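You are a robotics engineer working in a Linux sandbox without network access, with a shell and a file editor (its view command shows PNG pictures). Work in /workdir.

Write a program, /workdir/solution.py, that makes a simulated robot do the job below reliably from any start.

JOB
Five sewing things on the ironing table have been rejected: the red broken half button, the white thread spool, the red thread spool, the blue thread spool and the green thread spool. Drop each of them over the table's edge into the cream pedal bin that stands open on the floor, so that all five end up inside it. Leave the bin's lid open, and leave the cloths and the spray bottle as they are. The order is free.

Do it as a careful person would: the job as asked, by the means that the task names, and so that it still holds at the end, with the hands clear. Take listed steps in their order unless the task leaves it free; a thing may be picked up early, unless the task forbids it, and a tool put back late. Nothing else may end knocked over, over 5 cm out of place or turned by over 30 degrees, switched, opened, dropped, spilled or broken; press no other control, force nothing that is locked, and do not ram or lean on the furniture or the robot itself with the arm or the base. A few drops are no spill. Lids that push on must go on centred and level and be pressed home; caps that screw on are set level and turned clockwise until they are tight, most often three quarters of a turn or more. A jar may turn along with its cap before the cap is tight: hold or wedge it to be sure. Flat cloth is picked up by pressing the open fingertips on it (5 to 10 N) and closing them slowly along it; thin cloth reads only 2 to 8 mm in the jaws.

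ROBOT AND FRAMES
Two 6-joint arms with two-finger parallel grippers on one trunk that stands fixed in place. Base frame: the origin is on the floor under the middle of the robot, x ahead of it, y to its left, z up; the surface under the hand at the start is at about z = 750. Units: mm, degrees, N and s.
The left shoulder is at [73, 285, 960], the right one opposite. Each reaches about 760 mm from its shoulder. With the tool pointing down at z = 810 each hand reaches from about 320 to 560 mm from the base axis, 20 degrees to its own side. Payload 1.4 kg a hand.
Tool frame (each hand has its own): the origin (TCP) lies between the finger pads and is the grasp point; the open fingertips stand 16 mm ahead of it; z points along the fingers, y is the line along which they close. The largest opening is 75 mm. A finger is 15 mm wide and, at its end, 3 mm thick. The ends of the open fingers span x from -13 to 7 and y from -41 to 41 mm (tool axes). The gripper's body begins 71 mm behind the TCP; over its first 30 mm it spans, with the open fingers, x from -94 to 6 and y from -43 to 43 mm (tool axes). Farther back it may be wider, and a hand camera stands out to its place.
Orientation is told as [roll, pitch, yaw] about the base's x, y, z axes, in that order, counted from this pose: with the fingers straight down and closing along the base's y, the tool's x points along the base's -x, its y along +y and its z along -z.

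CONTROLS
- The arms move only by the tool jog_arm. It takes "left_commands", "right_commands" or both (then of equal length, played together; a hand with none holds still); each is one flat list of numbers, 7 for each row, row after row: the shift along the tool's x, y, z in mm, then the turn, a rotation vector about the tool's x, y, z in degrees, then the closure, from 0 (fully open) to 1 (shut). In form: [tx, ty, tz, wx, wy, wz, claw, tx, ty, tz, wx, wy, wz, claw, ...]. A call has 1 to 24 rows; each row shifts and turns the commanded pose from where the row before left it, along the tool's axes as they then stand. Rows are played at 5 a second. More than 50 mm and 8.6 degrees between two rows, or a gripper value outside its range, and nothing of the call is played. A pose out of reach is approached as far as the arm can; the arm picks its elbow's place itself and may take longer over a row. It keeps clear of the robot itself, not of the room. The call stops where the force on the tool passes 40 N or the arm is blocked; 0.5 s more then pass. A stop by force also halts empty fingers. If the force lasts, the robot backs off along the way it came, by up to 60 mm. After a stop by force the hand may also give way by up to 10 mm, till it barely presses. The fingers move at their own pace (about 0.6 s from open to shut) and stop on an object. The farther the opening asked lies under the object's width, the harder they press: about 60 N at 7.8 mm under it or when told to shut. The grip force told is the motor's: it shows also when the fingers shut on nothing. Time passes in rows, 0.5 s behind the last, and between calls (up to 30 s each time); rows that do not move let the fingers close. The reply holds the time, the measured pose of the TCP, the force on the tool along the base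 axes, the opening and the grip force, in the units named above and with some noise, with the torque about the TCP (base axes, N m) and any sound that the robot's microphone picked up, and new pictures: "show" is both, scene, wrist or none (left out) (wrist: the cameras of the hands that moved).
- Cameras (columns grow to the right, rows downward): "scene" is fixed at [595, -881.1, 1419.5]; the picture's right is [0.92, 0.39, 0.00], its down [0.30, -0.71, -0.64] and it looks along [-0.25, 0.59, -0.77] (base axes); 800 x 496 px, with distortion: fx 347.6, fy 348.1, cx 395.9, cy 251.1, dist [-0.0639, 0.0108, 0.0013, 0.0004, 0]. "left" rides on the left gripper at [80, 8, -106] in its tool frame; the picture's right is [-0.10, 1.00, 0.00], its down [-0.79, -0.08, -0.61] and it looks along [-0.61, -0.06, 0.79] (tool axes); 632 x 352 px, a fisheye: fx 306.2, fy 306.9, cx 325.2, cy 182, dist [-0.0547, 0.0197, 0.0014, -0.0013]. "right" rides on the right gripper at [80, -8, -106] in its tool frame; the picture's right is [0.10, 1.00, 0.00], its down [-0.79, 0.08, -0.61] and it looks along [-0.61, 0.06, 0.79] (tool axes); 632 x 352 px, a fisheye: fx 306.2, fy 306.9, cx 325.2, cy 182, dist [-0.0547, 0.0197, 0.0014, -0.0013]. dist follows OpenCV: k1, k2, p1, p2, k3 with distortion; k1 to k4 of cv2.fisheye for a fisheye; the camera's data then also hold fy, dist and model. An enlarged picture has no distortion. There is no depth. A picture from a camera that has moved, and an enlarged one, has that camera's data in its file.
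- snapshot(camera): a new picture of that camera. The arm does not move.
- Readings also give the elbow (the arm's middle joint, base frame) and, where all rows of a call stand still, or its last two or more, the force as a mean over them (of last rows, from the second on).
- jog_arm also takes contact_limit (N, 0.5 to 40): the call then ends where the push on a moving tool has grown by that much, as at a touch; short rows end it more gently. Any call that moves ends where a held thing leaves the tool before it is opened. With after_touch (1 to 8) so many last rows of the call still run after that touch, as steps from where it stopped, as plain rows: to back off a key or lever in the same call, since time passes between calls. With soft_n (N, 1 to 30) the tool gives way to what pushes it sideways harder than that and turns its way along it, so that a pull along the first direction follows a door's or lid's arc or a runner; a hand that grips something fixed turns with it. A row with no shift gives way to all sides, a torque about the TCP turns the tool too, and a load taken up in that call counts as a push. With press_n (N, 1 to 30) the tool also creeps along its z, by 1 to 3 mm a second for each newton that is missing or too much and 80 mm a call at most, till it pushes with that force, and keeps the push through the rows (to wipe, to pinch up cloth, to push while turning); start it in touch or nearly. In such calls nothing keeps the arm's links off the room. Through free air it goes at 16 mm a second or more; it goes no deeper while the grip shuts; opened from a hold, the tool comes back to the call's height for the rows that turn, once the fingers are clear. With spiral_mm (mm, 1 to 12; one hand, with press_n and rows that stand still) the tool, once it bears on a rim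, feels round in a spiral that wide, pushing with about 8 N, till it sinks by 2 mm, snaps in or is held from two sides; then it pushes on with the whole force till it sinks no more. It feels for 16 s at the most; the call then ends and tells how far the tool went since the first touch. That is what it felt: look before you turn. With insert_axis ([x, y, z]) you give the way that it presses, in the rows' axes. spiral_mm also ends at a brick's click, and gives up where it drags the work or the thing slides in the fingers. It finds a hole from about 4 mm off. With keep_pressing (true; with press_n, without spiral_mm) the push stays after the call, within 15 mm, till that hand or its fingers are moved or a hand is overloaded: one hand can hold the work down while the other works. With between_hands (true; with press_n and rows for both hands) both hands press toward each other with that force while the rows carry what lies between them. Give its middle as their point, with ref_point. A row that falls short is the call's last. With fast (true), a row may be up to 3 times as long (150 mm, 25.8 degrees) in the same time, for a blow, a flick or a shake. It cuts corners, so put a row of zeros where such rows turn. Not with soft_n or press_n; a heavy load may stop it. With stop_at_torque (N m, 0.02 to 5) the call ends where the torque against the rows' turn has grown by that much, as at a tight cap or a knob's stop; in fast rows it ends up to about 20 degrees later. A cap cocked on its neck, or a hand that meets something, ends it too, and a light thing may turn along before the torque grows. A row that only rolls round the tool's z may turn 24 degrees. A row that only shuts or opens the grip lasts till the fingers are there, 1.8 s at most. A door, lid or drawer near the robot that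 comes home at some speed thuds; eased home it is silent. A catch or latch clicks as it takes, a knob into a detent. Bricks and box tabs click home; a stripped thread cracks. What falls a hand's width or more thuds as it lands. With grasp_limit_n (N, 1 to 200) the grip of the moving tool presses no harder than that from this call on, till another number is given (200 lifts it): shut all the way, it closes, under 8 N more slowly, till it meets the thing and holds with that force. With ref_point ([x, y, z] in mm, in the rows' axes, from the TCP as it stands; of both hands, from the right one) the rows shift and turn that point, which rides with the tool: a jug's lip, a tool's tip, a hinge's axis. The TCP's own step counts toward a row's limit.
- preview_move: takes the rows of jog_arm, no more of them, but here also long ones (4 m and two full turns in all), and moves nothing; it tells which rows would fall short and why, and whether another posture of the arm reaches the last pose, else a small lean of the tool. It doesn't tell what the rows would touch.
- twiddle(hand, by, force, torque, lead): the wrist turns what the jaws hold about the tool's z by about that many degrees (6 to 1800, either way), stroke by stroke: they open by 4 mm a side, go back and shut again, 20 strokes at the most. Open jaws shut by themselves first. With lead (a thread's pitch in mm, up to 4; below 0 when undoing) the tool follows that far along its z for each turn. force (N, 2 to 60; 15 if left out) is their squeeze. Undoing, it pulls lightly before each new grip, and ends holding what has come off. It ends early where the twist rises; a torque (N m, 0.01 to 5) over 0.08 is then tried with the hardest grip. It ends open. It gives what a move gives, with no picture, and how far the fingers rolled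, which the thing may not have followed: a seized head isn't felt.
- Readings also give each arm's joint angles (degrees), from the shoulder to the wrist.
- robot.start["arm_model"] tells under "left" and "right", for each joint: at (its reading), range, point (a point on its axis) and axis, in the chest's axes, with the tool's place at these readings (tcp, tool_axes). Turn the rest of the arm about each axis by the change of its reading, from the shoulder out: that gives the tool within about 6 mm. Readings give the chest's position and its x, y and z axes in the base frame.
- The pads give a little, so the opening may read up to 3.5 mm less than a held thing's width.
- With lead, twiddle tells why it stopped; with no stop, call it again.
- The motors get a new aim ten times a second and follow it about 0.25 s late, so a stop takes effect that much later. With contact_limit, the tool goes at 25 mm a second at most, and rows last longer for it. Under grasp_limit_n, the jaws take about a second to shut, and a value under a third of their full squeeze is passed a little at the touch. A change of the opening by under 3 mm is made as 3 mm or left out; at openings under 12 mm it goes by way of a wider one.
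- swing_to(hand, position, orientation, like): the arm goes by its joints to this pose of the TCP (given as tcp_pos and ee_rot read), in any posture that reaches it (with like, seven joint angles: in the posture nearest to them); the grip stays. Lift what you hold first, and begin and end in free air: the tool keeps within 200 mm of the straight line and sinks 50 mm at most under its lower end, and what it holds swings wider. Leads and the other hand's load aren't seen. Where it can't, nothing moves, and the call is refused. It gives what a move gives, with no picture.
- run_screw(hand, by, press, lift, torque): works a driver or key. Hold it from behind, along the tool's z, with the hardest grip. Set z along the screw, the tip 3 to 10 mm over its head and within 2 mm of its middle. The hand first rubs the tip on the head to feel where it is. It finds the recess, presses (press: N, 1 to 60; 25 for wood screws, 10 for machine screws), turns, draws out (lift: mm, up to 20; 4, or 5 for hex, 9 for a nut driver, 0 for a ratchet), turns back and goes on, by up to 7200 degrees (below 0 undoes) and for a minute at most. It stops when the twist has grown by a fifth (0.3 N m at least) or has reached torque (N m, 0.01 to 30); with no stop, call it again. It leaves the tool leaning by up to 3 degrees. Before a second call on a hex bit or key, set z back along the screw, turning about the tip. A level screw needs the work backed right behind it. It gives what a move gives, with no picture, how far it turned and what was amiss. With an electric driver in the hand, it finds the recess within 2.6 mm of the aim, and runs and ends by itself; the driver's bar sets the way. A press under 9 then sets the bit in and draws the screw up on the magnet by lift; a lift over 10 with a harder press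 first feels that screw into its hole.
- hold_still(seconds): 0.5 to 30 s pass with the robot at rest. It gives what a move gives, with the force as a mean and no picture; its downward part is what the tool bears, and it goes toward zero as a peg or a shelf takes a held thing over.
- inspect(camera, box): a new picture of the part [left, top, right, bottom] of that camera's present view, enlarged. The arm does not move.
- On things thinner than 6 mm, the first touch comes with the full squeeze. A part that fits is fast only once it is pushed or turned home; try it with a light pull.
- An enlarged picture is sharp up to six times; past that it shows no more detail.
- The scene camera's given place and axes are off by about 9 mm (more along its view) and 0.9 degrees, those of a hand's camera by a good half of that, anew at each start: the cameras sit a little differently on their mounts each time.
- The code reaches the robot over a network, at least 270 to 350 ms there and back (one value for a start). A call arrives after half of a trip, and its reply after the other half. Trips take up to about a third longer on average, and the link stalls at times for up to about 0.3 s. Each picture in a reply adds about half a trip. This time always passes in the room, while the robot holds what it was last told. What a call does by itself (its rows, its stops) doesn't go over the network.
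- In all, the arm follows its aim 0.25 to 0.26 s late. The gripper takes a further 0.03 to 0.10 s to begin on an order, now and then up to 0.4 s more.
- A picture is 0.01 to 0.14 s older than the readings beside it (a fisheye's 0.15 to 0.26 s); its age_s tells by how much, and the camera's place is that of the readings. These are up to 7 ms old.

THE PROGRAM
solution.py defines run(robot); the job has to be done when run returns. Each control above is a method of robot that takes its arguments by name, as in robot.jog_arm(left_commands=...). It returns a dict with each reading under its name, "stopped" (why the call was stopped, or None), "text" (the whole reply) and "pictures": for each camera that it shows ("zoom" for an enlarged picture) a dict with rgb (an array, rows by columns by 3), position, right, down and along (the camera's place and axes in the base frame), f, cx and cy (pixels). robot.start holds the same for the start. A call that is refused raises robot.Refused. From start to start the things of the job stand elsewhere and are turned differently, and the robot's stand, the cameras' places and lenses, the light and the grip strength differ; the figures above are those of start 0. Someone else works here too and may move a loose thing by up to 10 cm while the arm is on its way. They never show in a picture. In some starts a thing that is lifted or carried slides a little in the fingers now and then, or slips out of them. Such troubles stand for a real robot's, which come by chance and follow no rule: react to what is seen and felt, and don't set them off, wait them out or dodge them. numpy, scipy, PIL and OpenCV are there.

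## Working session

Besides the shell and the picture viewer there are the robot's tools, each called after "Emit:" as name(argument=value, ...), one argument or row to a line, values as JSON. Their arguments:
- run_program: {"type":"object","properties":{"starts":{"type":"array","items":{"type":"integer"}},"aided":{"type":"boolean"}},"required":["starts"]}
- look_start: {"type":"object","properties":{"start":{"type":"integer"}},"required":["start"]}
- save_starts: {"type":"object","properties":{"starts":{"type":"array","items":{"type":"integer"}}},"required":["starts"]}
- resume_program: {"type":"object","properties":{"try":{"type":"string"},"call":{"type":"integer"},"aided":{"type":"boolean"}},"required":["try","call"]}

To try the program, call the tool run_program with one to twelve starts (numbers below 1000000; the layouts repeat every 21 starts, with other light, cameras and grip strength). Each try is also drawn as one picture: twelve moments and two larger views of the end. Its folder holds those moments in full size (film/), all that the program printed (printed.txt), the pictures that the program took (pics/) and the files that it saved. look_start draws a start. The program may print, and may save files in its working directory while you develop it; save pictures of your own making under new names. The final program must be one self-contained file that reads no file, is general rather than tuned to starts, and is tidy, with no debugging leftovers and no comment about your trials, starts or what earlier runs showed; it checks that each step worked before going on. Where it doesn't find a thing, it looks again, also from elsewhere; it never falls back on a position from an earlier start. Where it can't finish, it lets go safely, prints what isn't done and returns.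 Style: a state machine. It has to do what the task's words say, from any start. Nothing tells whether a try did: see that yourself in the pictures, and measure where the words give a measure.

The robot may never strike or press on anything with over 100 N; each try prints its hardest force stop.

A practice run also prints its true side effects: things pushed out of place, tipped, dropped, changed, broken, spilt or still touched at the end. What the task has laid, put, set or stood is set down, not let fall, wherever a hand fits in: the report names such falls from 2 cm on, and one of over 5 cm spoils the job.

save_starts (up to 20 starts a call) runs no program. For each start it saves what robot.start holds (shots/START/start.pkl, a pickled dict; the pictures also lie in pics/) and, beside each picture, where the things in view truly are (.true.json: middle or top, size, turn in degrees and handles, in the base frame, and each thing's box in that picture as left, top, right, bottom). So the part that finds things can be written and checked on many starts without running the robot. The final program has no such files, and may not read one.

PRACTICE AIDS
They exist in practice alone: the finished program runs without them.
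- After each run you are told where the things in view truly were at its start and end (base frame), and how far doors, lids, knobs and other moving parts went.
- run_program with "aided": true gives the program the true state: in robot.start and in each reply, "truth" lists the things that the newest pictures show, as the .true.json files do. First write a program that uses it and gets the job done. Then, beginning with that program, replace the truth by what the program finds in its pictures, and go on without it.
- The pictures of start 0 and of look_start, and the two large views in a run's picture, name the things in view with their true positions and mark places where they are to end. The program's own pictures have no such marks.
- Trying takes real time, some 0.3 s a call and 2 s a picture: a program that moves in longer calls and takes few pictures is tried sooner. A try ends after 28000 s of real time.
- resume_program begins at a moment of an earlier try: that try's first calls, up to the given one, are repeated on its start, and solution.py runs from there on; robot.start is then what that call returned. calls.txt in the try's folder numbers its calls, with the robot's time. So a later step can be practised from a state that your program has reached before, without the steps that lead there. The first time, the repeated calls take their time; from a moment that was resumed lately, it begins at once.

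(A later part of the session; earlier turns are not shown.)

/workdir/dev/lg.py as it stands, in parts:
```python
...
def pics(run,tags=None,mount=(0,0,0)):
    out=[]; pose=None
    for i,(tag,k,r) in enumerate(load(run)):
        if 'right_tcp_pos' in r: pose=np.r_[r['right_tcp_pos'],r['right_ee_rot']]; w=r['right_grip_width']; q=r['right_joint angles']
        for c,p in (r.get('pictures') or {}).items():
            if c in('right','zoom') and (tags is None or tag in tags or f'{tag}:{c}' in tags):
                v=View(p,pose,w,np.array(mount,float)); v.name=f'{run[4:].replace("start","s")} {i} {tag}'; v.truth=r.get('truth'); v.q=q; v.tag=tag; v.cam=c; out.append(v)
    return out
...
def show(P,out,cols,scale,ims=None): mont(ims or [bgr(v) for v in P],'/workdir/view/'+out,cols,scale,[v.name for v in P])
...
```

```bash
cd /workdir; cat src/30_view.py src/32_shapes.py src/34_fit.py src/40_hand.py
```

```text
# ---------------------------------------------------------------- pictures

FAINTEST_EDGE = 0.03


def smoothed(image, sigma):
    return cv2.GaussianBlur(image, (0, 0), sigma)


def edge_field(rgb, sigma=1.0):
    """Each edge's direction, as a unit vector of twice its angle, whatever its contrast."""
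    smooth = np.log(smoothed(rgb, sigma) + 15)
    along = (cv2.Sobel(smooth, -1, 0, 1) - 1j * cv2.Sobel(smooth, -1, 1, 0)) / 8
    strongest = cv2.dilate((np.abs(along) ** 2).sum(-1), np.ones((5, 5)))
    field = (along ** 2).sum(-1) / (strongest + FAINTEST_EDGE ** 2)
    return np.dstack([field.real, field.imag])


class View:
    """A picture of the hand camera, whole or enlarged. Pixels are complex: column + 1j * row."""

    def __init__(self, picture, pose, opening, mount=(0.0, 0.0, 0.0)):
        self.picture, self.pose, self.opening = picture, pose, opening
        self.rgb = picture["rgb"].astype(np.float32)
        self.axes = np.array([picture["right"], picture["down"], picture["along"]], float).T
        self.place = picture["position"] + tool_axes(pose) @ mount
        self.focal = picture["f"], picture.get("fy", picture["f"])
        self.middle = complex(picture["cx"], picture["cy"])
        self.fisheye = np.r_[picture["dist"][::-1], 1] if picture.get("model") == "fisheye" else None
        self._edges = {}

    def project(self, points):
        x, y, z = np.moveaxis(((points - self.place) @ self.axes).astype(np.float32), -1, 0)
        if self.fisheye is None:
            scale = 1 / np.maximum(z, 1)
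        else:
            aside = np.hypot(x, y) + 1e-6
            angle = np.arctan2(aside, z)
            scale = np.minimum(angle, 1.5)
            scale = scale * np.polyval(self.fisheye.astype(np.float32), scale ** 2) / aside
        return self.middle + scale * (self.focal[0] * x + 1j * self.focal[1] * y)

    def sample(self, image, pixels):
        """The image's values at the pixels; 0 outside of it."""
        flat = np.asarray(pixels, np.complex64).ravel()
        rows = np.resize(flat, (len(flat) // 1000 + 1, 1000))
        values = cv2.remap(image, rows.real, rows.imag, cv2.INTER_LINEAR)
        return values.reshape(-1, *image.shape[2:])[:len(flat)].reshape(pixels.shape + image.shape[2:])

    def plan(self, points):
        """The colours at these points, and whether they are in sight."""
        pixels = self.project(points)
        return self.sample(self.rgb, pixels), self.sample(self.open_part, pixels) > 0.5

    def from_tool(self, points):
        return self.pose[:3] + points @ tool_axes(self.pose).T

    @cached_property
    def open_part(self):
        """1 where the room is seen, 0 on the gripper and outside of the lens's circle."""
        height, width = self.rgb.shape[:2]
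        mask = np.ones((height, width), np.float32)
        if self.fisheye is not None:
            pixels = np.arange(width) + 1j * np.arange(height)[:, None]
            mask *= np.abs(pixels - self.middle) < 1.03 * self.focal[0]
        for side in (1, -1):
            corners = (FINGER_CORNERS + [0, self.opening / 2, 0]) * [1, side, 1]
            pixels = self.project(self.from_tool(corners))
            hull = cv2.convexHull(np.c_[pixels.real, pixels.imag].round().astype(np.int32))
            cv2.fillConvexPoly(mask, hull, 0)
        return cv2.erode(mask, np.ones((5, 5)))

    @cached_property
    def all_edges(self):
        return edge_field(self.rgb)

    def agreement(self, outline, blur, on_gripper=False):
        """How well the picture's edges run along an outline: about 1 if they all do, 0 by chance."""
        blur = float(2 ** np.round(np.log2(max(blur, 1))))
        if (blur, on_gripper) not in self._edges:
            field = self.all_edges if on_gripper else self.all_edges * self.open_part[..., None]
            self._edges[blur, on_gripper] = smoothed(field, blur) * math.hypot(1, blur)
        points, directions, weights = outline
        pixels = self.project(points)
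        steps = (self.project(points + directions) - pixels) ** 2
        field = self.sample(self._edges[blur, on_gripper], pixels)
        along = (field[..., 0] * steps.real + field[..., 1] * steps.imag) / (np.abs(steps) + 1e-6)
        return (along * weights).sum(-1) / np.sum(np.broadcast_to(weights, along.shape), -1)


# ---------------------------------------------------------------- outlines of the things
# An outline is (points, directions, weights); leading axes run over the trials of a fit.

def unit(vectors):
    return vectors / (np.linalg.norm(vectors, axis=-1, keepdims=True) + 1e-9)


def joined(*outlines):
    parts = [np.broadcast_arrays(points, directions, np.asarray(weights, float)[..., None])
             for points, directions, weights in outlines]
    points, directions, weights = (np.concatenate(part, axis=-2) for part in zip(*parts))
    return points, directions, weights[..., 0]


def arc(centre, first, second, radius, count, span=360):
    """Part of a circle in the plane of two unit vectors, with its middle toward the first."""
    cos, sin, _ = heading(span * ((np.arange(count) + 0.5) / count - 0.5)).T[..., None]
    first, second = first[..., None, :], second[..., None, :]
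    return centre[..., None, :] + radius * (cos * first + sin * second), cos * second - sin * first, 1


def line(start, end, count):
    step = (end - start)[..., None, :]
    return start[..., None, :] + step * (np.arange(count)[:, None] + 0.5) / count, unit(step), 1


def finger_outline(opening):
    edges = [(edge + [0, opening / 2, 0]) * [1, side, 1]
             for edge in (FINGER_INNER_EDGE, FINGER_OUTER_EDGE) for side in (1, -1)]
    edges += [np.array([inner[0], outer[0]]) for inner, outer in zip(edges[:2], edges[2:])]
    return joined(*[line(a, b, int(np.linalg.norm(b - a) / 2) + 3)
                    for edge in edges for a, b in zip(edge, edge[1:])])


def spool_outline(middle, axis, eye):
    """The flanges, the hole and the thread's sides, as far as they are seen from `eye`."""
    axis = axis * np.where(((eye - middle) * axis).sum(-1, keepdims=True) < 0, -1, 1)
    aside = unit(np.cross(axis, eye - middle))
    facing = np.cross(aside, axis)
    near, far = middle + axis * SPOOL_HEIGHT / 2, middle - axis * SPOOL_HEIGHT / 2
    thread = axis * THREAD_LENGTH / 2
    points, directions, _ = joined(
        arc(near - FLANGE_THICKNESS * axis, facing, aside, SPOOL_RADIUS, 10, 150),
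        arc(middle - thread, facing, aside, THREAD_RADIUS, 14, 160),
        arc(far, facing, aside, SPOOL_RADIUS, 16, 190),
        *[line(middle - thread + side * aside, middle + thread + side * aside, 12)
          for side in (THREAD_RADIUS, -THREAD_RADIUS)])
    rays = points - eye
    reach = ((near - eye) * axis).sum(-1)[..., None] / ((rays * axis[..., None, :]).sum(-1) - 1e-6)
    off_face = np.linalg.norm(eye + rays * reach[..., None] - near[..., None, :], axis=-1)
    return joined((points, directions, np.clip(off_face - SPOOL_RADIUS, 0, 1)),
                  arc(near, facing, aside, SPOOL_RADIUS, 40),
                  arc(near + 0.6 * axis, facing, aside, HOLE_RADIUS, 14))


def standing_outline(top, frame, eye):
    return spool_outline(top - frame[..., 2] * SPOOL_HEIGHT / 2, frame[..., 2], eye)


def lying_outline(middle, frame, eye):
    return spool_outline(middle, frame[..., 0], eye)


def button_outline(centre, frame, _):
    corners = np.vstack([BUTTON_BREAK, BUTTON_BREAK[-2::-1] * [1, -1, 1]])
    corners = [centre + frame @ corner for corner in corners]
    return joined(arc(centre, frame[..., 0], frame[..., 1], BUTTON_RADIUS, 40, 206),
                  *[line(a, b, 2) for a, b in zip(corners, corners[1:])])


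@dataclass(frozen=True)
class Shape:
    """A kind of thing: its outline, the height of its own origin, and how to search for it."""
    outline: callable
    z: float
    step: float
    turns: range
    leans: tuple = (0,)


STANDING_SPOOL = Shape(standing_outline, TABLE_Z + SPOOL_HEIGHT, 1.5, range(1))
LYING_SPOOL = Shape(lying_outline, TABLE_Z + SPOOL_RADIUS, 2.0, range(0, 180, 12))
BUTTON = Shape(button_outline, TABLE_Z + BUTTON_HEIGHT, 1.5, range(0, 360, 20))


@dataclass
class Sighting:
    """Where a thing was seen, how it is turned about the upright, and how well its outline fitted."""
    shape: Shape
    place: np.ndarray
    turn: float
    score: float = 0.0
    frame: np.ndarray = None


def fit(view, shape, guess, reach):
    """Lay the shape's outline on the picture's edges, within `reach` of the guessed place.

    The camera's place and lean are only roughly known, so the depth and the lean are fitted too.
    """
    distance = np.linalg.norm(guess - view.place)
    ray = unit(guess - view.place)
    aside = unit(np.cross(ray, view.axes[:, 1]))
    basis = np.array([aside, np.cross(ray, aside), ray])
    blur = 0.5 * shape.step * view.focal[0] / distance
    doubt = np.array([np.inf, np.inf, 6 + distance / 25, 4, 4, np.inf])

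    def placed(trials):
        return guess + trials[..., :3] @ basis, tool_axes(trials) @ FINGERS_DOWN

    def cost(trials, share):
        outline = shape.outline(*placed(trials), view.place)
        return 0.008 * ((trials / doubt) ** 2).sum(-1) - view.agreement(outline, blur * share)

    shifts = np.arange(-reach, reach + 0.1, shape.step)
    spread = [shape.step / 2, shape.step / 2, doubt[2] / 2, 2, 2, shape.turns.step / 2]
    best, least = breed(cost, grid(shifts, shifts, [0], shape.leans, shape.leans, shape.turns), spread)
    place, frame = placed(best)
    return Sighting(shape, place, best[5], -least, frame)


# ---------------------------------------------------------------- finding the things

def plan_points(xs, ys, z):
    """Points of a level plane, laid out as a picture with columns along x and rows along y."""
    return np.dstack([*np.meshgrid(xs, ys), np.full((len(ys), len(xs)), z)])


def guesses(view, shape, count):
    """The places on the table where edges best suggest the shape, as it looks from above."""
    step, half = 1.5, 20
    points = plan_points(np.arange(130, 720, step), np.arange(-560, 330, step), shape.z)
    colours, seen = view.plan(points)
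    seen &= level_distance(points, view.place) < 1.7 * (view.place[2] - shape.z)
    field = edge_field(colours, 0.6) * cv2.erode(np.float32(seen), np.ones((3, 3)))[..., None]
    response = np.zeros(seen.shape, np.float32)
    for turn in shape.turns:
        frame = Rotation.from_euler("z", turn, degrees=True).as_matrix()
        spots, directions, weights = shape.outline(np.zeros(3), frame, np.array([1, 1, 1e4]))
        stencil = np.zeros((2 * half + 1, 2 * half + 1), np.complex64)
        columns, rows = (half + spots[:, :2] / step).round().astype(int).T
        np.add.at(stencil, (rows, columns), weights * (directions @ [1, 1j, 0]) ** 2 / weights.sum())
        match = sum(cv2.filter2D(field[..., k], -1, smoothed(part, 0.5))
                    for k, part in enumerate((stencil.real, stencil.imag)))
        response = np.maximum(response, match)
    tops = seen & (response > 0.12) & (response == cv2.dilate(response, np.ones((13, 13))))
    return points[tops][np.argsort(-response[tops])[:count]]
# ---------------------------------------------------------------- moving a hand

class Blocked(Exception):
    """A move was stopped before its end."""


class Hand:
    """One arm. `aim` is the pose it was last told, `pose` the one it reads."""

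    PACE, SLOW_PACE, ROW_TURN, ROWS_A_CALL = 36.0, 14.0, 7.0, 24

    def __init__(self, robot, side):
        self.robot, self.side = robot, side
        self.opening = FULL_OPENING
        self.aim = np.zeros(6)
        self._read(robot.start)
        self.aim = self.pose

    def _read(self, reply):
        self.pose = np.r_[reply[self.side + "_tcp_pos"], reply[self.side + "_ee_rot"]]
        self.pose[5] = self.aim[5] + wrap(self.pose[5] - self.aim[5])
        self.width = reply[self.side + "_grip_width"]
        self.reply = reply

    def play(self, poses, **options):
        """Play a row to each pose. True if all of them were played."""
        chain = np.vstack([self.aim, poses])
        axes = tool_axes(chain)
        before = np.swapaxes(axes[:-1], 1, 2)
        rows = np.c_[np.einsum("nij,nj->ni", before, np.diff(chain[:, :3], axis=0)),
                     Rotation.from_matrix(before @ axes[1:]).as_rotvec(degrees=True),
                     np.full(len(poses), 1 - self.opening / FULL_OPENING)]
        reply = self.robot.jog_arm(**{self.side + "_commands": rows.ravel().tolist()}, **options)
        self.aim = chain[-1]
        self._read(reply)
        whole = not reply["stopped"] and not any("out of reach" in key for key in reply)
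        if not whole:
            self.aim = self.pose
        return whole

    def follow(self, path, pace=PACE):
        """Go along the waypoints, easing in and out; `pace` is in mm a row."""
        corners = np.vstack([self.aim, path])
        steps = np.diff(corners, axis=0)
        lengths = np.maximum(np.linalg.norm(steps[:, :3], axis=1) / pace,
                             np.linalg.norm(steps[:, 3:], axis=1) / self.ROW_TURN)
        marks = np.r_[0, np.cumsum(lengths + 1e-6)]
        calls = int(np.ceil(marks[-1] / (self.ROWS_A_CALL - 3)))
        share = marks[-1] / calls
        count = int(np.ceil(share)) + 2
        speeds = np.minimum(np.minimum(np.arange(1, count + 1), np.arange(count, 0, -1)), 3)
        for call in range(calls):
            at = share * (call + np.cumsum(speeds) / speeds.sum())
            if not self.play(np.array([np.interp(at, marks, column) for column in corners.T]).T):
                raise Blocked(self.reply["stopped"] or "out of reach")

    def settle(self, goal, within=1.5):
        """Go to a pose nearby, and push the aim on until the soft joints have got there."""
        self.follow([self.aim + goal - self.pose], self.SLOW_PACE)
        for _ in range(4):
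            miss = goal - self.pose
            if np.linalg.norm(miss[:3]) < within:
                break
            self.play([self.aim + np.r_[0.8 * miss[:3], 0.5 * miss[3:]]])

    def set_opening(self, opening, **options):
        self.opening = opening
        self.play([self.aim], **options)

    def look(self):
        return View(self.robot.snapshot(camera=self.side)["pictures"][self.side])
```

```bash
cd /workdir/dev; for f in lg.py tr.py lay.py rec.py t1.py t5.py t7.py t8.py t10.py t11.py; do echo "### $f"; cat $f; done
```

```text
### lg.py
import pickle,sys,cv2,numpy as np,glob,os,time,json
sys.path.insert(0,'/workdir/dev')
from mont import mont
np.set_printoptions(precision=1,suppress=True,linewidth=200)
SRC=''.join(open(f).read() for f in sorted(glob.glob('/workdir/src/*.py')))
exec(SRC)
def load(run): return pickle.load(open(f'/workdir/runs/{run}/log.pkl','rb'))
def pics(run,tags=None,mount=(0,0,0)):
    out=[]; pose=None
    for i,(tag,k,r) in enumerate(load(run)):
        if 'right_tcp_pos' in r: pose=np.r_[r['right_tcp_pos'],r['right_ee_rot']]; w=r['right_grip_width']; q=r['right_joint angles']
        for c,p in (r.get('pictures') or {}).items():
            if c in('right','zoom') and (tags is None or tag in tags or f'{tag}:{c}' in tags):
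                v=View(p,pose,w,np.array(mount,float)); v.name=f'{run[4:].replace("start","s")} {i} {tag}'; v.truth=r.get('truth'); v.q=q; v.tag=tag; v.cam=c; out.append(v)
    return out
def bgr(v): return cv2.cvtColor(v.picture['rgb'],cv2.COLOR_RGB2BGR)
def draw(v,pts,im=None,col=(0,255,255),w=None,r=1):
    im=bgr(v) if im is None else im
    px=v.project(pts).ravel(); w=np.ones(len(px)) if w is None else np.broadcast_to(w,pts.shape[:-1]).ravel()
    for p,k in zip(px,w):
        if k>0 and abs(p)<5000: cv2.circle(im,(int(round(p.real)),int(round(p.imag))),r,col,-1)
    return im
def show(P,out,cols,scale,ims=None): mont(ims or [bgr(v) for v in P],'/workdir/view/'+out,cols,scale,[v.name for v in P])
RUNS=[os.path.basename(os.path.dirname(f)) for f in sorted(glob.glob('/workdir/runs/00[5-7]*/log.pkl')) if os.path.getsize(f)>1e7]
### tr.py
from lg import *
M=pickle.load(open('/workdir/dev/mounts.pkl','rb'))
def truth(run):
    T={}
    for tag,k,r in load(run)[:13]:
        for t in r.get('truth') or []: T[(t['name'],tuple(t['centre']))]=t
    T=list(T.values())
    b=[t for t in T if t['name']=='water spray bottle'][0]; n=[t for t in T if t['name']=='pedal bin'][0]
    return dict(bottle=np.array(b['centre'])+6*heading(b['yaw']),nozzle=b['yaw']+180,bin=np.r_[n['centre'][:2],345],lid=n['yaw']+90,spools=np.array([t['centre'] for t in T if 'spool' in t['name']],float))
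X,Y=np.eye(3)[:2]
### lay.py
from lg import *
def layout(s):
    T={}
    for c in('scene','left','right'):
        for t in json.load(open(f'/workdir/shots/{s}/pics/000_{c}.true.json'))['things']: T[(t['name'],tuple(t['centre']))]=t
    T=list(T.values())
    b=[t for t in T if t['name']=='water spray bottle'][0]; n=[t for t in T if t['name']=='pedal bin'][0]; bt=[t for t in T if 'button' in t['name']][0]
    B=np.array(b['centre'])+6*heading(b['yaw'])
    return dict(bottle=B,nozzle=b['yaw']+180,bin=np.r_[n['centre'][:2],345],lid=n['yaw']+90,spools=np.array([t['centre'] for t in T if 'spool' in t['name']],float),button=np.array(bt['centre'],float),apex=bt['yaw']+90)
def gaps(sp,poses,posts):
    room,ac,ar=solve_arm(poses)
    hand=poses[...,None,:3]+sp.balls[:,:3]@np.swapaxes(tool_axes(poses),-1,-2)
    C=np.concatenate([hand,ac],-2); r=np.r_[sp.balls[:,3],ar]
    return min((p.distance(C)-r).min() for p in posts)
### rec.py
import pickle, time
np.set_printoptions(precision=1, suppress=True, linewidth=190)
class Rec:
    """wraps the robot and logs every reply"""
    def __init__(s, robot):
        s.r=robot; s.start=robot.start; s.Refused=robot.Refused; s.log=[('start',{},robot.start)]; s.tag=''; s.truth=robot.start.get('truth'); s.verbose=True
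    def __getattr__(s, name):
        f=getattr(s.r,name)
        def g(**k):
            r=f(**k); s.log.append((s.tag,dict(k,call=name),r))
            if r.get('truth'): s.truth=r['truth']
            if s.verbose and 'right_tcp_pos' in r:
                extra={a:b for a,b in r.items() if not a.startswith(('left','right_','chest','right joints')) and a not in('text','time','truth','pictures','stopped')}
                print(f'   #{len(s.log)-1} {s.tag} t={r["time"]}',np.r_[r['right_tcp_pos'],r['right_ee_rot']],'F',r['right_force'],'w',r['right_grip_width'],r['right_grip_force'],r['stopped'] or '',extra or '')
            return r
        return g
    def save(s): pickle.dump(s.log,open('log.pkl','wb'))
### t1.py
from lg import *
def blur_for(share,most): return float(2**np.round(np.log2(max(share*most,1))))
def calib(views):
    def cost(t,share):
        s=0
        for v in views:
            p,d,w=finger_outline(v.opening); A=tool_axes(v.pose)
            s=s+v.agreement((v.from_tool(p-t[:,None]),d@A.T,w),blur_for(share,3),True)
        return -s/len(views)
    a=np.arange(-12,12.1,2)
    return breed(cost,grid(a,a,a),[2,2,2])
M={}; ims=[]; P=[]
for run in RUNS:
    V=pics(run,['start','survey']); t=time.time()
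    m,c=calib(V); M[run]=m
    print(run,m,round(c,2),round(time.time()-t,1),[calib([v])[0].round(1).tolist() for v in V[1:4]])
    v=pics(run,['at'],m)[0]; P.append(v)
    im=draw(v,v.from_tool(finger_outline(v.opening)[0]),r=2); ims.append(im)
pickle.dump(M,open('/workdir/dev/mounts.pkl','wb'))
show(P,'a.png',5,0.55,ims)
### t5.py
from lg import *
M=pickle.load(open('/workdir/dev/mounts.pkl','rb'))
def disc(d): return cv2.getStructuringElement(cv2.MORPH_ELLIPSE,(d,d))
def button_guesses(view,count=12,a=5,b=15,wr=2.0):
    step=1.5
    points = plan_points(np.arange(130, 720, step), np.arange(-560, 330, step), BUTTON.z)
    colours, seen = view.plan(points)
    seen &= level_distance(points, view.place) < 2 * (view.place[2] - BUTTON.z)
    red, green, blue = np.moveaxis(smoothed(colours,0.7), -1, 0)
    cues=np.dstack([red,wr*np.maximum(red-green-np.abs(green-blue),0)])
    blobs=cv2.morphologyEx(cues,cv2.MORPH_OPEN,disc(a))-cv2.morphologyEx(cues,cv2.MORPH_OPEN,disc(b))
    blobs=np.maximum(blobs,0).sum(-1)
    response=smoothed(blobs,2.5)-smoothed(blobs,8)
    tops = seen & (response > 3) & (response == cv2.dilate(response, np.ones((13, 13))))
    o=np.argsort(-response[tops])[:count]
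    return points[tops][o],response[tops][o]
ims=[];L=[]
for run in RUNS:
    out=[]
    for v in pics(run,['survey','bpre:right'],M[run]):
        B=[np.array(t['centre'],float) for t in v.truth if 'button' in t['name']]
        S=[np.array(t['centre'],float) for t in v.truth if 'spool' in t['name'] and t['centre'][2]>700]
        G,r=button_guesses(v,30)
        # spool tops as seen
        tops=[f.place for f in (fit(v,STANDING_SPOOL,p,3) for p in guesses(v,STANDING_SPOOL,5)) if f.score>0.3]
        sp=np.array([v.project(t-[0,0,h]) for t in tops for h in(0,20,40)]+[1e9])
        keep=[k for k in range(len(G)) if np.abs(sp-v.project(G[k])).min()>19*v.focal[0]/np.linalg.norm(G[k]-v.place)]
        G,r=G[keep],r[keep]
        rank=[k for k in range(len(G)) if B and level_distance(G[k],B[0])<45]
        out.append(('%d(%d)'%(rank[0],r[rank[0]]) if rank else '--' if B and v.plan(B[0][None])[1][0] else '..')+'/%d'%(max([r[k] for k in range(len(G)) if k not in rank[:1]]+[0])))
        for k in range(min(2,len(G))):
            c=v.project(G[k]); h=max(20,int(35*v.focal[0]/np.linalg.norm(G[k]-v.place)))
            im=cv2.getRectSubPix(bgr(v),(2*h,2*h),(float(c.real),float(c.imag))); ims.append(cv2.resize(im,(120,120),interpolation=cv2.INTER_CUBIC)); L.append('%d'%r[k])
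    print(run,out)
mont(ims,'/workdir/view/a.png',15,1,L)
### t7.py
from tr import *
def bottle_votes(view):
    votes=0
    layers=[(z,r,'g') for z,r in((755,16),(780,20),(805,20),(830,20),(855,16),(880,12),(897,8))]+[(919,8,'o')]*3
    for z,r,kind in layers:
        points=plan_points(np.arange(130,720,3),np.arange(-600,330,3),z)
        colours,seen=view.plan(points)
        red,green,blue=np.moveaxis(colours,-1,0)
        m=(green>1.2*np.maximum(red,blue)+3) if kind=='g' else (red>1.35*green)&(green>1.7*blue+5)
        votes=votes+smoothed(np.float32(np.where(seen,m,0.3)),r/3)/len(layers)
    return points,votes
if __name__=='__main__':
  ims=[];P=[];R=[]
  for run in RUNS:
    T=truth(run); tot=0
    for v in pics(run,['start','survey'],M[run])+pics(run,['pre:right'],M[run])[:2]:
        pts,vo=bottle_votes(v); g=pts.reshape(-1,3)[vo.argmax()]; s=vo.max()
        if s<0.55: continue
        tops=[f.place for f in (fit(v,STANDING_SPOOL,p,3) for p in guesses(v,STANDING_SPOOL,5)) if f.score>0.4]
        near=T['spools'][level_distance(T['spools'],T['bottle']).argmin()]
        e=[t-near for t in tops if level_distance(t,near)<40]
        print(v.name,'%.2f'%s,(g-T['bottle'])[:2],'rel',(g-T['bottle']-e[0])[:2] if e else '')
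        im=draw(v,np.array([np.r_[g[:2],z] for z in range(750,976,8)])); c=v.project(np.r_[g[:2],850])
        ims.append(cv2.getRectSubPix(im,(260,260),(float(c.real),float(c.imag)))); v.name+=' %.2f'%s; P.append(v)
  show(P[:60],'a.png',10,0.72,ims[:60])
### t8.py
from tr import *
LID=dict(r=127,out=147,up=130,lean=0,rim=125,dz=0)
def rim_outline(c,frame,_): return joined(arc(c,frame[...,0],frame[...,1],LID['rim'],60))
def bin_outline(c,frame,_):
    up=frame[...,2]+np.radians(LID['lean'])*frame[...,0]
    return joined(rim_outline(c,frame,_),arc(c+LID['out']*frame[...,0]+LID['up']*frame[...,2],up,frame[...,1],LID['r'],70,300))
RIM=Shape(rim_outline,345,6,range(1)); BIN=Shape(bin_outline,345,4,range(0,360,5),tuple(np.arange(-4.5,5,1.5)))
def bin_guess(view):
    points=plan_points(np.arange(-100,900,6),np.arange(-1000,300,6),345)
    colours,seen=view.plan(points)
    dark=np.float32(np.where(seen,colours.max(-1)<42,0.3))
    radii=6*np.hypot(*np.mgrid[-28:29,-28:29])
    inside,around=np.float32(radii<110),np.float32((radii>138)&(radii<165))
    r=cv2.filter2D(dark,-1,inside/inside.sum()-around/around.sum())
    return points.reshape(-1,3)[r.argmax()],r.max()
if __name__=='__main__':
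  ims=[];P=[];R=[]
  for run in RUNS:
    T=truth(run); out=[]
    V=pics(run,['survey'],M[run])[:2]+pics(run,['overbin'],M[run])[:4:3]+pics(run,['after:right'],M[run])[:1]+pics(run,['lower'],M[run])
    for v in V:
        g,s=bin_guess(v)
        if s<0.5: out.append('%s none %.2f'%(v.tag,s)); continue
        t=time.time(); r=fit(v,RIM,g,24); f=fit(v,BIN,r.place,0)
        lean=f.frame@Rotation.from_euler('z',-f.turn,degrees=True).as_matrix()
        lev=v.pose[:3]+lean.T@(f.place-v.pose[:3])
        out.append('%s %.2f %.2f %.2f raw%s lev%s %.0f'%(v.tag[:2],s,r.score,f.score,(f.place-T['bin']).round().astype(int).tolist(),(lev-T['bin']).round().astype(int).tolist(),wrap(f.turn-T['lid'])))
        o=bin_outline(f.place,f.frame,v.place); im=draw(v,o[0]); c=v.project(f.place)
        ims.append(cv2.getRectSubPix(im,(330,260),(float(c.real),max(130.,float(c.imag))))); v.name+=' %.2f'%f.score; P.append(v); R.append((v,f))
    print(run[4:],' | '.join(out).replace(', ',','))
  show(P[:56],'a.png',8,0.72,ims[:56])
  for it in range(3):
    for k,st in(('r',1.5),('out',1.5),('up',1.5),('lean',.5),('rim',.7)):
        c=LID[k]; xs=c+st*np.arange(-6,7); sc=[]
        for x in xs:
            LID[k]=x; sc.append(np.mean([v.agreement(bin_outline(f.place,f.frame,0),1) for v,f in R]))
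        LID[k]=xs[np.argmax(sc)]
    print(LID,max(sc)); R=[(v,fit(v,BIN,f.place,0)) for v,f in R]
### t10.py
from t8 import *
LID.update(rim=116.5,r=126,out=135.5,up=129,lean=5)
BIN=Shape(bin_outline,345,4,range(0,360,4),tuple(np.arange(-4.5,5,1.5)))
for run in RUNS:
    T=truth(run); out=[]
    V=pics(run,['overbin'],M[run])[:4:3]+pics(run,['after:right'],M[run])[:2]+pics(run,['lower'],M[run])[:3]
    for v in V:
        g,s=bin_guess(v)
        r=fit(v,RIM,g,24); f=fit(v,BIN,r.place,0)
        lean=f.frame@Rotation.from_euler('z',-f.turn,degrees=True).as_matrix()
        W=v.from_tool(WRIST_IN_TOOL)
        lev=W+lean.T@(f.place-W)
        # margin to best other heading
        G=grid([0],[0],[0],BIN.leans,BIN.leans,BIN.turns); sc=v.agreement(bin_outline(np.broadcast_to(r.place,(len(G),3)),tool_axes(G)@FINGERS_DOWN,0),1)-0.008*((G[:,3:5]/4)**2).sum(1)
        near=np.abs(wrap(G[:,5]-T['lid']))<25
        out.append('%s %.2f %+.2f %s %s %.0f'%(v.tag[:2],f.score,sc[near].max()-sc[~near].max(),(f.place-T['bin']).round().astype(int).tolist()[:2],(lev-T['bin']).round().astype(int).tolist()[:2],wrap(f.turn-T['lid'])))
    print(run[9:],' | '.join(out).replace(', ',','))
### t11.py
from t8 import *
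LID.update(rim=116.5,r=126,out=135.5,up=129,lean=5)
def table_edge(view,over,bottle):
    foot=np.r_[over[:2],TABLE_Z]
    def cost(t,share):
        inward,along=heading(t[:,0]),heading(t[:,0]+90); middle=foot+t[:,1:]*inward
        margin=((bottle-middle)*inward).sum(-1)
        return -view.agreement(joined(line(middle-170*along,middle+170*along,60)),3*share)+np.abs(margin-65)//60*0.2+(t[:,1]<20)
    t,c=breed(cost,grid(bearing(bottle-foot)+np.arange(-70,71,1.5),np.arange(20,320,2)),[1,2],rounds=10)
    return t,-c
ims=[];P=[]
for run in RUNS:
    T=truth(run); out=[]
    for v in pics(run,['overbin'],M[run])[:4:3]+pics(run,['after:right'],M[run])[:1]:
        t,c=table_edge(v,v.pose,T['bottle']); n=heading(T['nozzle']+90); mid=np.r_[v.pose[:2],750]+t[1]*heading(t[0])
        out.append('%.2f ang %.0f off %.0f bottle %.0f'%(c,wrap(t[0]-T['nozzle']-90),t[1],(T['bottle']-mid)@heading(t[0])))
    ims.append(draw(v,line(mid-170*heading(t[0]+90),mid+170*heading(t[0]+90),40)[0],r=2)); P.append(v)
    print(run[9:],' | '.join(out))
show(P,'a.png',4,0.72,ims)
```

```bash
cd /workdir/dev; for f in x3.py t3.py t4.py t6.py t9.py s3.py; do echo "### $f"; cat $f; done; ls ../runs ../runs/007_start22
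```

```text
### x3.py
def pj(p,X):
    P=(np.atleast_2d(X)-np.array(p['position']))@np.array([p['right'],p['down'],p['along']]).T
    r=np.hypot(P[:,0],P[:,1]); th=np.arctan2(r,P[:,2]); d=p['dist']
    td=th*(1+d[0]*th**2+d[1]*th**4)
    return np.c_[p['f']*P[:,0]/r*td+p['cx'],p['fy']*P[:,1]/r*td+p['cy']]
def zoom_at(robot,hand,point,half):
    p=dict(robot.start['pictures']['right']); A=tool_axes(hand.pose); A0=tool_axes(np.r_[robot.start['right_tcp_pos'],robot.start['right_ee_rot']])
    X=np.array(robot.start['right_tcp_pos'])+A0@(A.T@(point-hand.pose[:3]))
    u,v=pj(p,X)[0]; u=np.clip(u,half,632-half); v=np.clip(v,half,352-half)
    return robot.inspect(camera='right',box=[int(u-half),int(v-half),int(u+half),int(v+half)])
def lookout(swing,yaw,radius=210,z=1015):
    return np.r_[(SHOULDER+radius*heading(swing))[:2],z,0,0,yaw]
def run(robot):
    robot=Rec(robot)
    try: job(robot)
    finally: robot.save()
def job(robot):
    L,H=Hand(robot,'left'),Hand(robot,'right')
    robot.tag='park'
    L.follow([np.r_[285,max(L.pose[1],150),L.pose[2],0,0,0],np.r_[290,max(L.pose[1],300),990,0,0,20],LEFT_PARK])
    H.follow([np.r_[H.pose[:2],max(H.pose[2],1005),H.pose[3:]]])
    things={}
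    def note():
        for t in robot.truth: things[(t['name'],tuple(t['centre']))]=t
    note()
    robot.tag='survey'
    for sw,yaw in((-45,-55),(-20,15),(15,15),(45,50)):
        H.follow([lookout(sw,yaw)]); robot.snapshot(camera='right'); note()
    robot.snapshot(camera='scene')
    T=list(things.values())
    S=[np.array(t['centre']) for t in T if 'spool' in t['name']]
    b=[t for t in T if t['name']=='water spray bottle'][0]; B=np.array(b['centre'])+6*heading(b['yaw'])
    bn=np.array([t for t in T if t['name']=='pedal bin'][0]['centre']); bp=bottle_posts(B,b['yaw']+180)
    bt=[t for t in T if 'button' in t['name']][0]
    sp=Space(bp,28,[0,0,15,15])
    c=poses_at(np.r_[bn[:2],810],[0],np.arange(-30,21,5.)); k=sp.choose(c[:,None],np.abs(c[:,4]-15)/20+np.abs(c[:,5]-bearing(bn-SHOULDER))/200); drop=c[k]
    print('drop',drop); LOW=bn[1]<-640 and bn[0]<231; HEIGHTS=[480,560,640,720,600]
    S.sort(key=lambda s:level_distance(s,bn))
    def deliver(posts,g,w,load):
        robot.tag='lift'; H.follow([shifted(g,32*UP)],H.SLOW_PACE); zoom_at(robot,H,H.pose[:3],60)
        robot.tag='carry'; r=Space(posts,w,load).route(H.aim,drop); print('route',r); H.follow(r[1:])
        robot.tag='overbin'; robot.snapshot(camera='right')
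        if LOW:
            robot.tag='lower'; z=HEIGHTS.pop(0); print('HEIGHT',z); H.follow([np.r_[bn[:2],z,0,-10 if z<600 else 0,drop[5]]]); robot.snapshot(camera='right')
        robot.tag='release'; H.set_opening(75); robot.hold_still(seconds=1.0)
        if LOW: H.follow([drop])
        robot.tag='after'; robot.snapshot(camera='right'); print([(t['name'],t['centre']) for t in robot.truth if 'spool' in t['name'] or 'button' in t['name']])
        zoom_at(robot,H,np.r_[bn[:2],100],60)
    for j,s in enumerate(S):
        posts=bp+[Post(o,14,750,793,25) for o in S[j+1:]]
        sp=Space(posts,56,floor=753)
        c=poses_at(np.r_[s[:2],779],np.arange(-21,22,7),np.arange(-50,31,5.))
        st=np.stack([backed_off(c,h) for h in(0,25,50,75)]+[shifted(c,30*UP)],1)
        k=sp.choose(st,(c[:,4]/30)**2+(c[:,3]/12)**2+np.abs(c[:,5]-bearing(s-SHOULDER))/200)
        g=c[k]; print('spool',s,'grasp',g)
        robot.tag='approach'; H.opening=56
        r=Space(posts+[Post(s,14,750,793,25)],56).route(H.aim,backed_off(g,75)); print('route',r); H.follow(r[1:])
        robot.tag='pre'; robot.snapshot(camera='right')
        now=min((np.array(t['centre']) for t in robot.truth if 'spool' in t['name']),key=lambda q:level_distance(q,s))
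        if level_distance(now,s)>3:
            print('MOVED',s,now); g[:2]=now[:2]; s=now; H.follow([backed_off(g,75)])
        zoom_at(robot,H,np.r_[s[:2],785],55)
        robot.tag='down'; H.settle(g)
        robot.tag='at'; zoom_at(robot,H,np.r_[s[:2],785],75)
        robot.tag='shut'; H.set_opening(0,grasp_limit_n=30); H.play([H.aim]*2)
        deliver(posts,g,28,[0,0,15,15])
    s=np.array(bt['centre']); sp=Space(bp,36,floor=735)
    c=poses_at(np.r_[s[:2],750],[0],np.arange(-45,21,2.5),bearing(s-SHOULDER)+np.arange(-110,111,5))
    c=shifted(c,-tool_axes(c)@[0,0,15]); c=shifted(c,-tool_axes(c)[:,:,0]*np.clip(-c[:,4:5]/4,-4,4))
    st=np.stack([shifted(c,h*UP) for h in(0,25,50,75)],1)
    k=sp.choose(st,(c[:,4]/15)**2+np.abs(c[:,5]-bearing(s-SHOULDER))/200+(wrap(c[:,5]-bt['yaw'],180)/25)**2); g=c[k]
    print('button',s,bt['yaw'],'grasp',g)
    robot.tag='approach'; H.opening=40
    r=Space(bp,40).route(H.aim,shifted(g,70*UP)); H.follow(r[1:])
    robot.tag='bpre'; robot.snapshot(camera='right'); zoom_at(robot,H,s,55)
    robot.tag='down'; H.settle(shifted(g,15*UP))
    robot.tag='bnear'; zoom_at(robot,H,s,60)
    robot.tag='touch'
    for _ in range(9): H.play([shifted(H.aim,-3*UP)]*3)
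    robot.tag='bat'; zoom_at(robot,H,s,60)
    robot.tag='shut'; H.set_opening(0,grasp_limit_n=20); H.play([H.aim]*2)
    robot.tag='bshut'; zoom_at(robot,H,s,60)
    deliver(bp,g,14,None)
### t3.py
from lg import *
M=pickle.load(open('/workdir/dev/mounts.pkl','rb'))
R=[]
for run in RUNS[int(sys.argv[1])::2]:
    for v in pics(run,['start','survey','pre:right','bpre:right'],M[run]):
        for shape,g,key in((STANDING_SPOOL,lambda v:guesses(v,STANDING_SPOOL,8),'spool'),(BUTTON,lambda v:guesses(v,BUTTON,8),'button')):
            S=[np.array(t['centre'],float) for t in v.truth if key in t['name'] and t['centre'][2]>700]
            t0=time.time(); G=g(v); used=set()
            for rank,p in enumerate(G):
                s=fit(v,shape,p,3)
                d=[level_distance(s.place,q) for q in S]; k=int(np.argmin(d)) if d else -1; ok=bool(d) and d[k]<(30 if 'pre' in v.tag else 50)
                if ok: used.add(k)
                R.append(dict(run=run,name=v.name,tag=v.tag,key=key,rank=rank,ok=ok,score=s.score,place=s.place,turn=s.turn,frame=s.frame,true=S[k] if ok else None,guess=p))
            for k,q in enumerate(S):
                q=np.r_[q[:2],shape.z]
                if k not in used: R.append(dict(run=run,name=v.name,tag=v.tag,key=key,rank=-1,ok=None,score=0,place=q,true=q,seen=v.plan(q[None])[1][0]))
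    print(run,time.time()-t0,flush=True)
pickle.dump(R,open(f'/workdir/dev/det{sys.argv[1]}.pkl','wb'))
### t4.py
from lg import *
import lg
from scipy.optimize import minimize
M=pickle.load(open('/workdir/dev/mounts.pkl','rb'))
Pm=dict(H=42.5,rf=14,t=3,ts=5,rt=12.6,rh=3.2,rb=14)
def outl(top,frame,eye):
    axis=frame[...,2]; H=Pm['H']; middle=top-axis*H/2
    aside = unit(np.cross(axis, eye - middle)); facing = np.cross(aside, axis)
    near, far = top, top-axis*H
    rim=Pm['t']*axis; ts=Pm['ts']*axis
    points, directions, _ = joined(
        arc(near - rim, facing, aside, 14, 10, 150),
        arc(far + ts, facing, aside, Pm['rt'], 14, 160),
        arc(far, facing, aside, Pm['rb'], 16, 190),
        *[line(near - ts + side * aside, far + ts + side * aside, 14) for side in (Pm['rt'], -Pm['rt'])])
    rays = points - eye
    reach = ((near - eye) * axis).sum(-1)[..., None] / ((rays * axis[..., None, :]).sum(-1) - 1e-6)
    off_face = np.linalg.norm(eye + rays * reach[..., None] - near[..., None, :], axis=-1)
    return joined((points, directions, np.clip(off_face - SPOOL_RADIUS, 0, 1)),
                  arc(near, facing, aside, Pm['rf'], 40), arc(near, facing, aside, Pm['rh'], 14))
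sh=Shape(outl,793,1.5,range(1))
V=[]
for run in RUNS:
    for v in pics(run,['at','pre:zoom'],M[run])[1::3]:
        S=[np.array(t['centre']) for t in v.truth if 'spool' in t['name']]
        s=min(S,key=lambda q:level_distance(q,backed_off(v.pose,-75 if v.tag=='pre' else 0))); f=fit(v,sh,np.r_[s[:2],793],20); V.append([v,f])
np.set_printoptions(precision=2)
for it in range(4):
    for k in Pm:
        c=Pm[k]; xs=c+np.linspace(-1.2,1.2,13); sc=[]
        for x in xs:
            Pm[k]=x; sc.append(np.mean([v.agreement(outl(f.place,f.frame,v.place),2) for v,f in V]))
        Pm[k]=xs[np.argmax(sc)]
    for e in V: e[1]=fit(e[0],sh,e[1].place,1.5)
    print({k:round(float(x),2) for k,x in Pm.items()},np.percentile([f.score for v,f in V],[0,10,50,90]),flush=True)
ims=[draw(v,outl(f.place,f.frame,v.place)[0],w=outl(f.place,f.frame,v.place)[2],r=2) for v,f in V[:6]]
show([v for v,f in V[:6]],'a.png',3,1,ims)
### t6.py
from tr import *
PROF=np.array([[0,38,21],[3,42,24],[8,43,25],[40,44,26],[75,44,26],[95,40,24],[115,29,20],[135,18,16],[157,15,15]],float)
def surface():
    mid=(PROF[1:]+PROF[:-1])/2; sl=np.diff(PROF,axis=0)
    rows=[]
    for k in range(len(mid)):
        n=max(1,int(round(sl[k,0]/10)))
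        for s in (np.arange(n)+.5)/n: rows.append(np.r_[PROF[k]+s*sl[k],sl[k]])
    rows=[np.r_[PROF[0],0.35,1,1],np.r_[PROF[0]+[.5,1,1],0.8,1,1]]+rows
    h,a,b,dh,da,db=np.array(rows).T[...,None]
    c,s,_=heading(np.arange(0,360,10.)).T
    P=np.stack(np.broadcast_arrays(a*c,b*s,h-60),-1).reshape(-1,3)
    N=unit(np.stack(np.broadcast_arrays(b*c*dh,a*s*dh,-(da*b*c*c+a*db*s*s)),-1).reshape(-1,3))
    return P,N
def bottle_outline(place,frame,eye):
    P,N=surface(); F=np.swapaxes(frame,-1,-2)
    P=place[...,None,:]+P@F; N=N@F; rays=unit(P-eye)
    return P,np.cross(N,rays),np.maximum(1-np.abs((N*rays).sum(-1))/0.17,0)
BOTTLE=Shape(bottle_outline,810,5,range(0,180,30))
def bottle_guess(view):
    points=plan_points(np.arange(130,720,4),np.arange(-600,330,4),BOTTLE.z)
    colours,seen=view.plan(points)
    green=seen&(colours[...,1]>1.25*colours[...,[0,2]].max(-1)+4)
    share=smoothed(np.float32(green),6)
    return points.reshape(-1,3)[share.argmax()],share.max()
if __name__=='__main__':
  ims=[];P=[];R=[]
  for run in RUNS:
    T=truth(run)
    for v in pics(run,['start','survey'],M[run])+pics(run,['pre:right'],M[run])[:2]:
        g,s=bottle_guess(v)
        if s<0.4: continue
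        t=time.time(); f=fit(v,BOTTLE,g,30)
        print(v.name,'%.2f'%s,(g-T['bottle'])[:2],(f.place-T['bottle']+[0,0,52]),'turn %.0f'%wrap(f.turn-T['nozzle'],180),'%.2f'%f.score,'%.1f'%(time.time()-t))
        o=bottle_outline(f.place,f.frame,v.place); im=draw(v,o[0],w=o[2]>0.4); c=v.project(f.place)
        ims.append(cv2.getRectSubPix(im,(260,260),(float(c.real),float(c.imag)))); v.name+=' %.2f'%f.score; P.append(v); R.append((run,v.name,f.place,f.turn,f.score))
  show(P[:60],'a.png',10,0.72,ims[:60]); pickle.dump(R,open('bot.pkl','wb'))
### t9.py
from t8 import *
import t8
LID['rim']=116.5
R=[]
for run in RUNS:
    T=truth(run)
    for v in pics(run,['survey'],M[run])[:2]+pics(run,['after:right'],M[run])[:1]:
        g,s=bin_guess(v)
        if s<0.9: continue
        r=fit(v,RIM,g,24); W=v.from_tool(WRIST_IN_TOOL)
        rot=Rotation.align_vectors([unit(r.place-W)],[unit(T['bin']-W)])[0]
        place=W+rot.apply(T['bin']-W); frame=rot.as_matrix()@Rotation.from_euler('z',T['lid'],degrees=True).as_matrix()
        R.append([v,r.place,frame]); print('%.0f'%(r.place-place)[2],end=' ')
print()
def lid(c,frame,p):
    up=frame[...,2]+np.radians(p[...,3:4])*frame[...,0]
    return joined(arc(c+p[...,1:2]*frame[...,0]+p[...,2:3]*frame[...,2],up,frame[...,1],p[...,0:1,None],70,330))
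def cost(t,share): return -np.mean([v.agreement(lid(c,np.broadcast_to(f,(len(t),3,3)),t),max(2,4*share)) for v,c,f in R],0)
p,c=breed(cost,grid(np.arange(105,131,5),np.arange(120,156,5),np.arange(105,146,5),np.arange(-12,13,4)),[2,2,2,2]); print(p,c)
ims=[]
for v,c,f in R:
    im=draw(v,lid(c,f,p)[0][::2]); q=v.project(c); ims.append(cv2.getRectSubPix(im,(300,230),(float(q.real),max(115.,float(q.imag)))))
show([r[0] for r in R][:24],'a.png',6,1.05,ims[:24])
### s3.py
from lg import *
R=sum([pickle.load(open(f'det{k}.pkl','rb')) for k in(0,1)],[])
np.set_printoptions(precision=2)
for key in('spool','button'):
  for tags in(('start','survey'),('pre','bpre')):
    r=[x for x in R if x['key']==key and x['tag'] in tags]
    T=np.array([x['score'] for x in r if x['ok']]+[-1][:0]); F=np.array([x['score'] for x in r if x['ok'] is not None and not x['ok']])
    if len(T)==0: print(key,tags,'none',len(F)); continue
    print(key,tags,len(T),np.percentile(T,[0,2,5,10,25,50,100]),'false',len(F),np.percentile(F,[50,90,95,99,100]),'missed seen',sum(1 for x in r if x['ok'] is None and x['seen']),'ranks',np.bincount([x['rank'] for x in r if x['ok']]))
../runs:
003_start0
004_start10
005_start0
005_start19
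005_start2
006_start1
006_start14
006_start40
006_start9
007_start11
007_start14
007_start18
007_start22
007_start3
007_start4
007_start5
007_start7

../runs/007_start22:
calls.txt
film
film.png
log.pkl
pics
printed.txt
solution.py
```

View /workdir/start0/pics/000_scene.png

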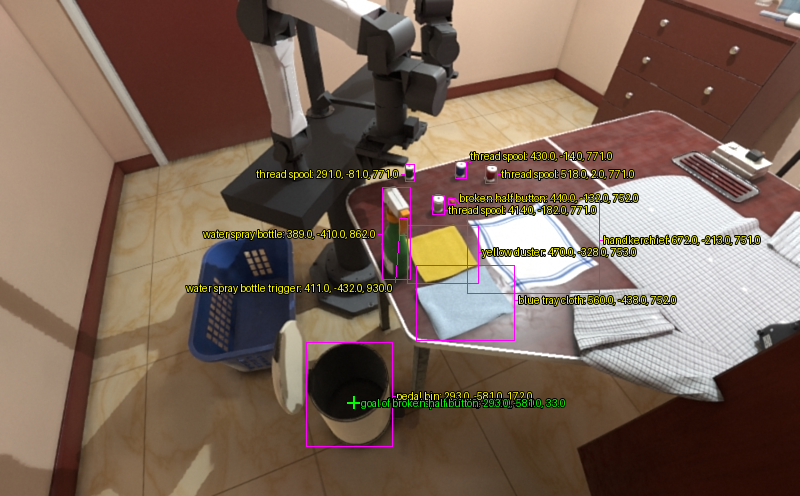

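```bash
cd /workdir/dev; cat > v4.py <<'E'
from tr import *
run='007_start7'
P=pics(run,['survey'])[:4]+pics(run,['pre:right'])[:2]+pics(run,['overbin'])[:1]+pics(run,['after:right'])[:1]+pics(run,['bpre:right'])[:1]
show(P,'a.png',3,0.9)
E
python v4.py
```

```text
(no output)
```

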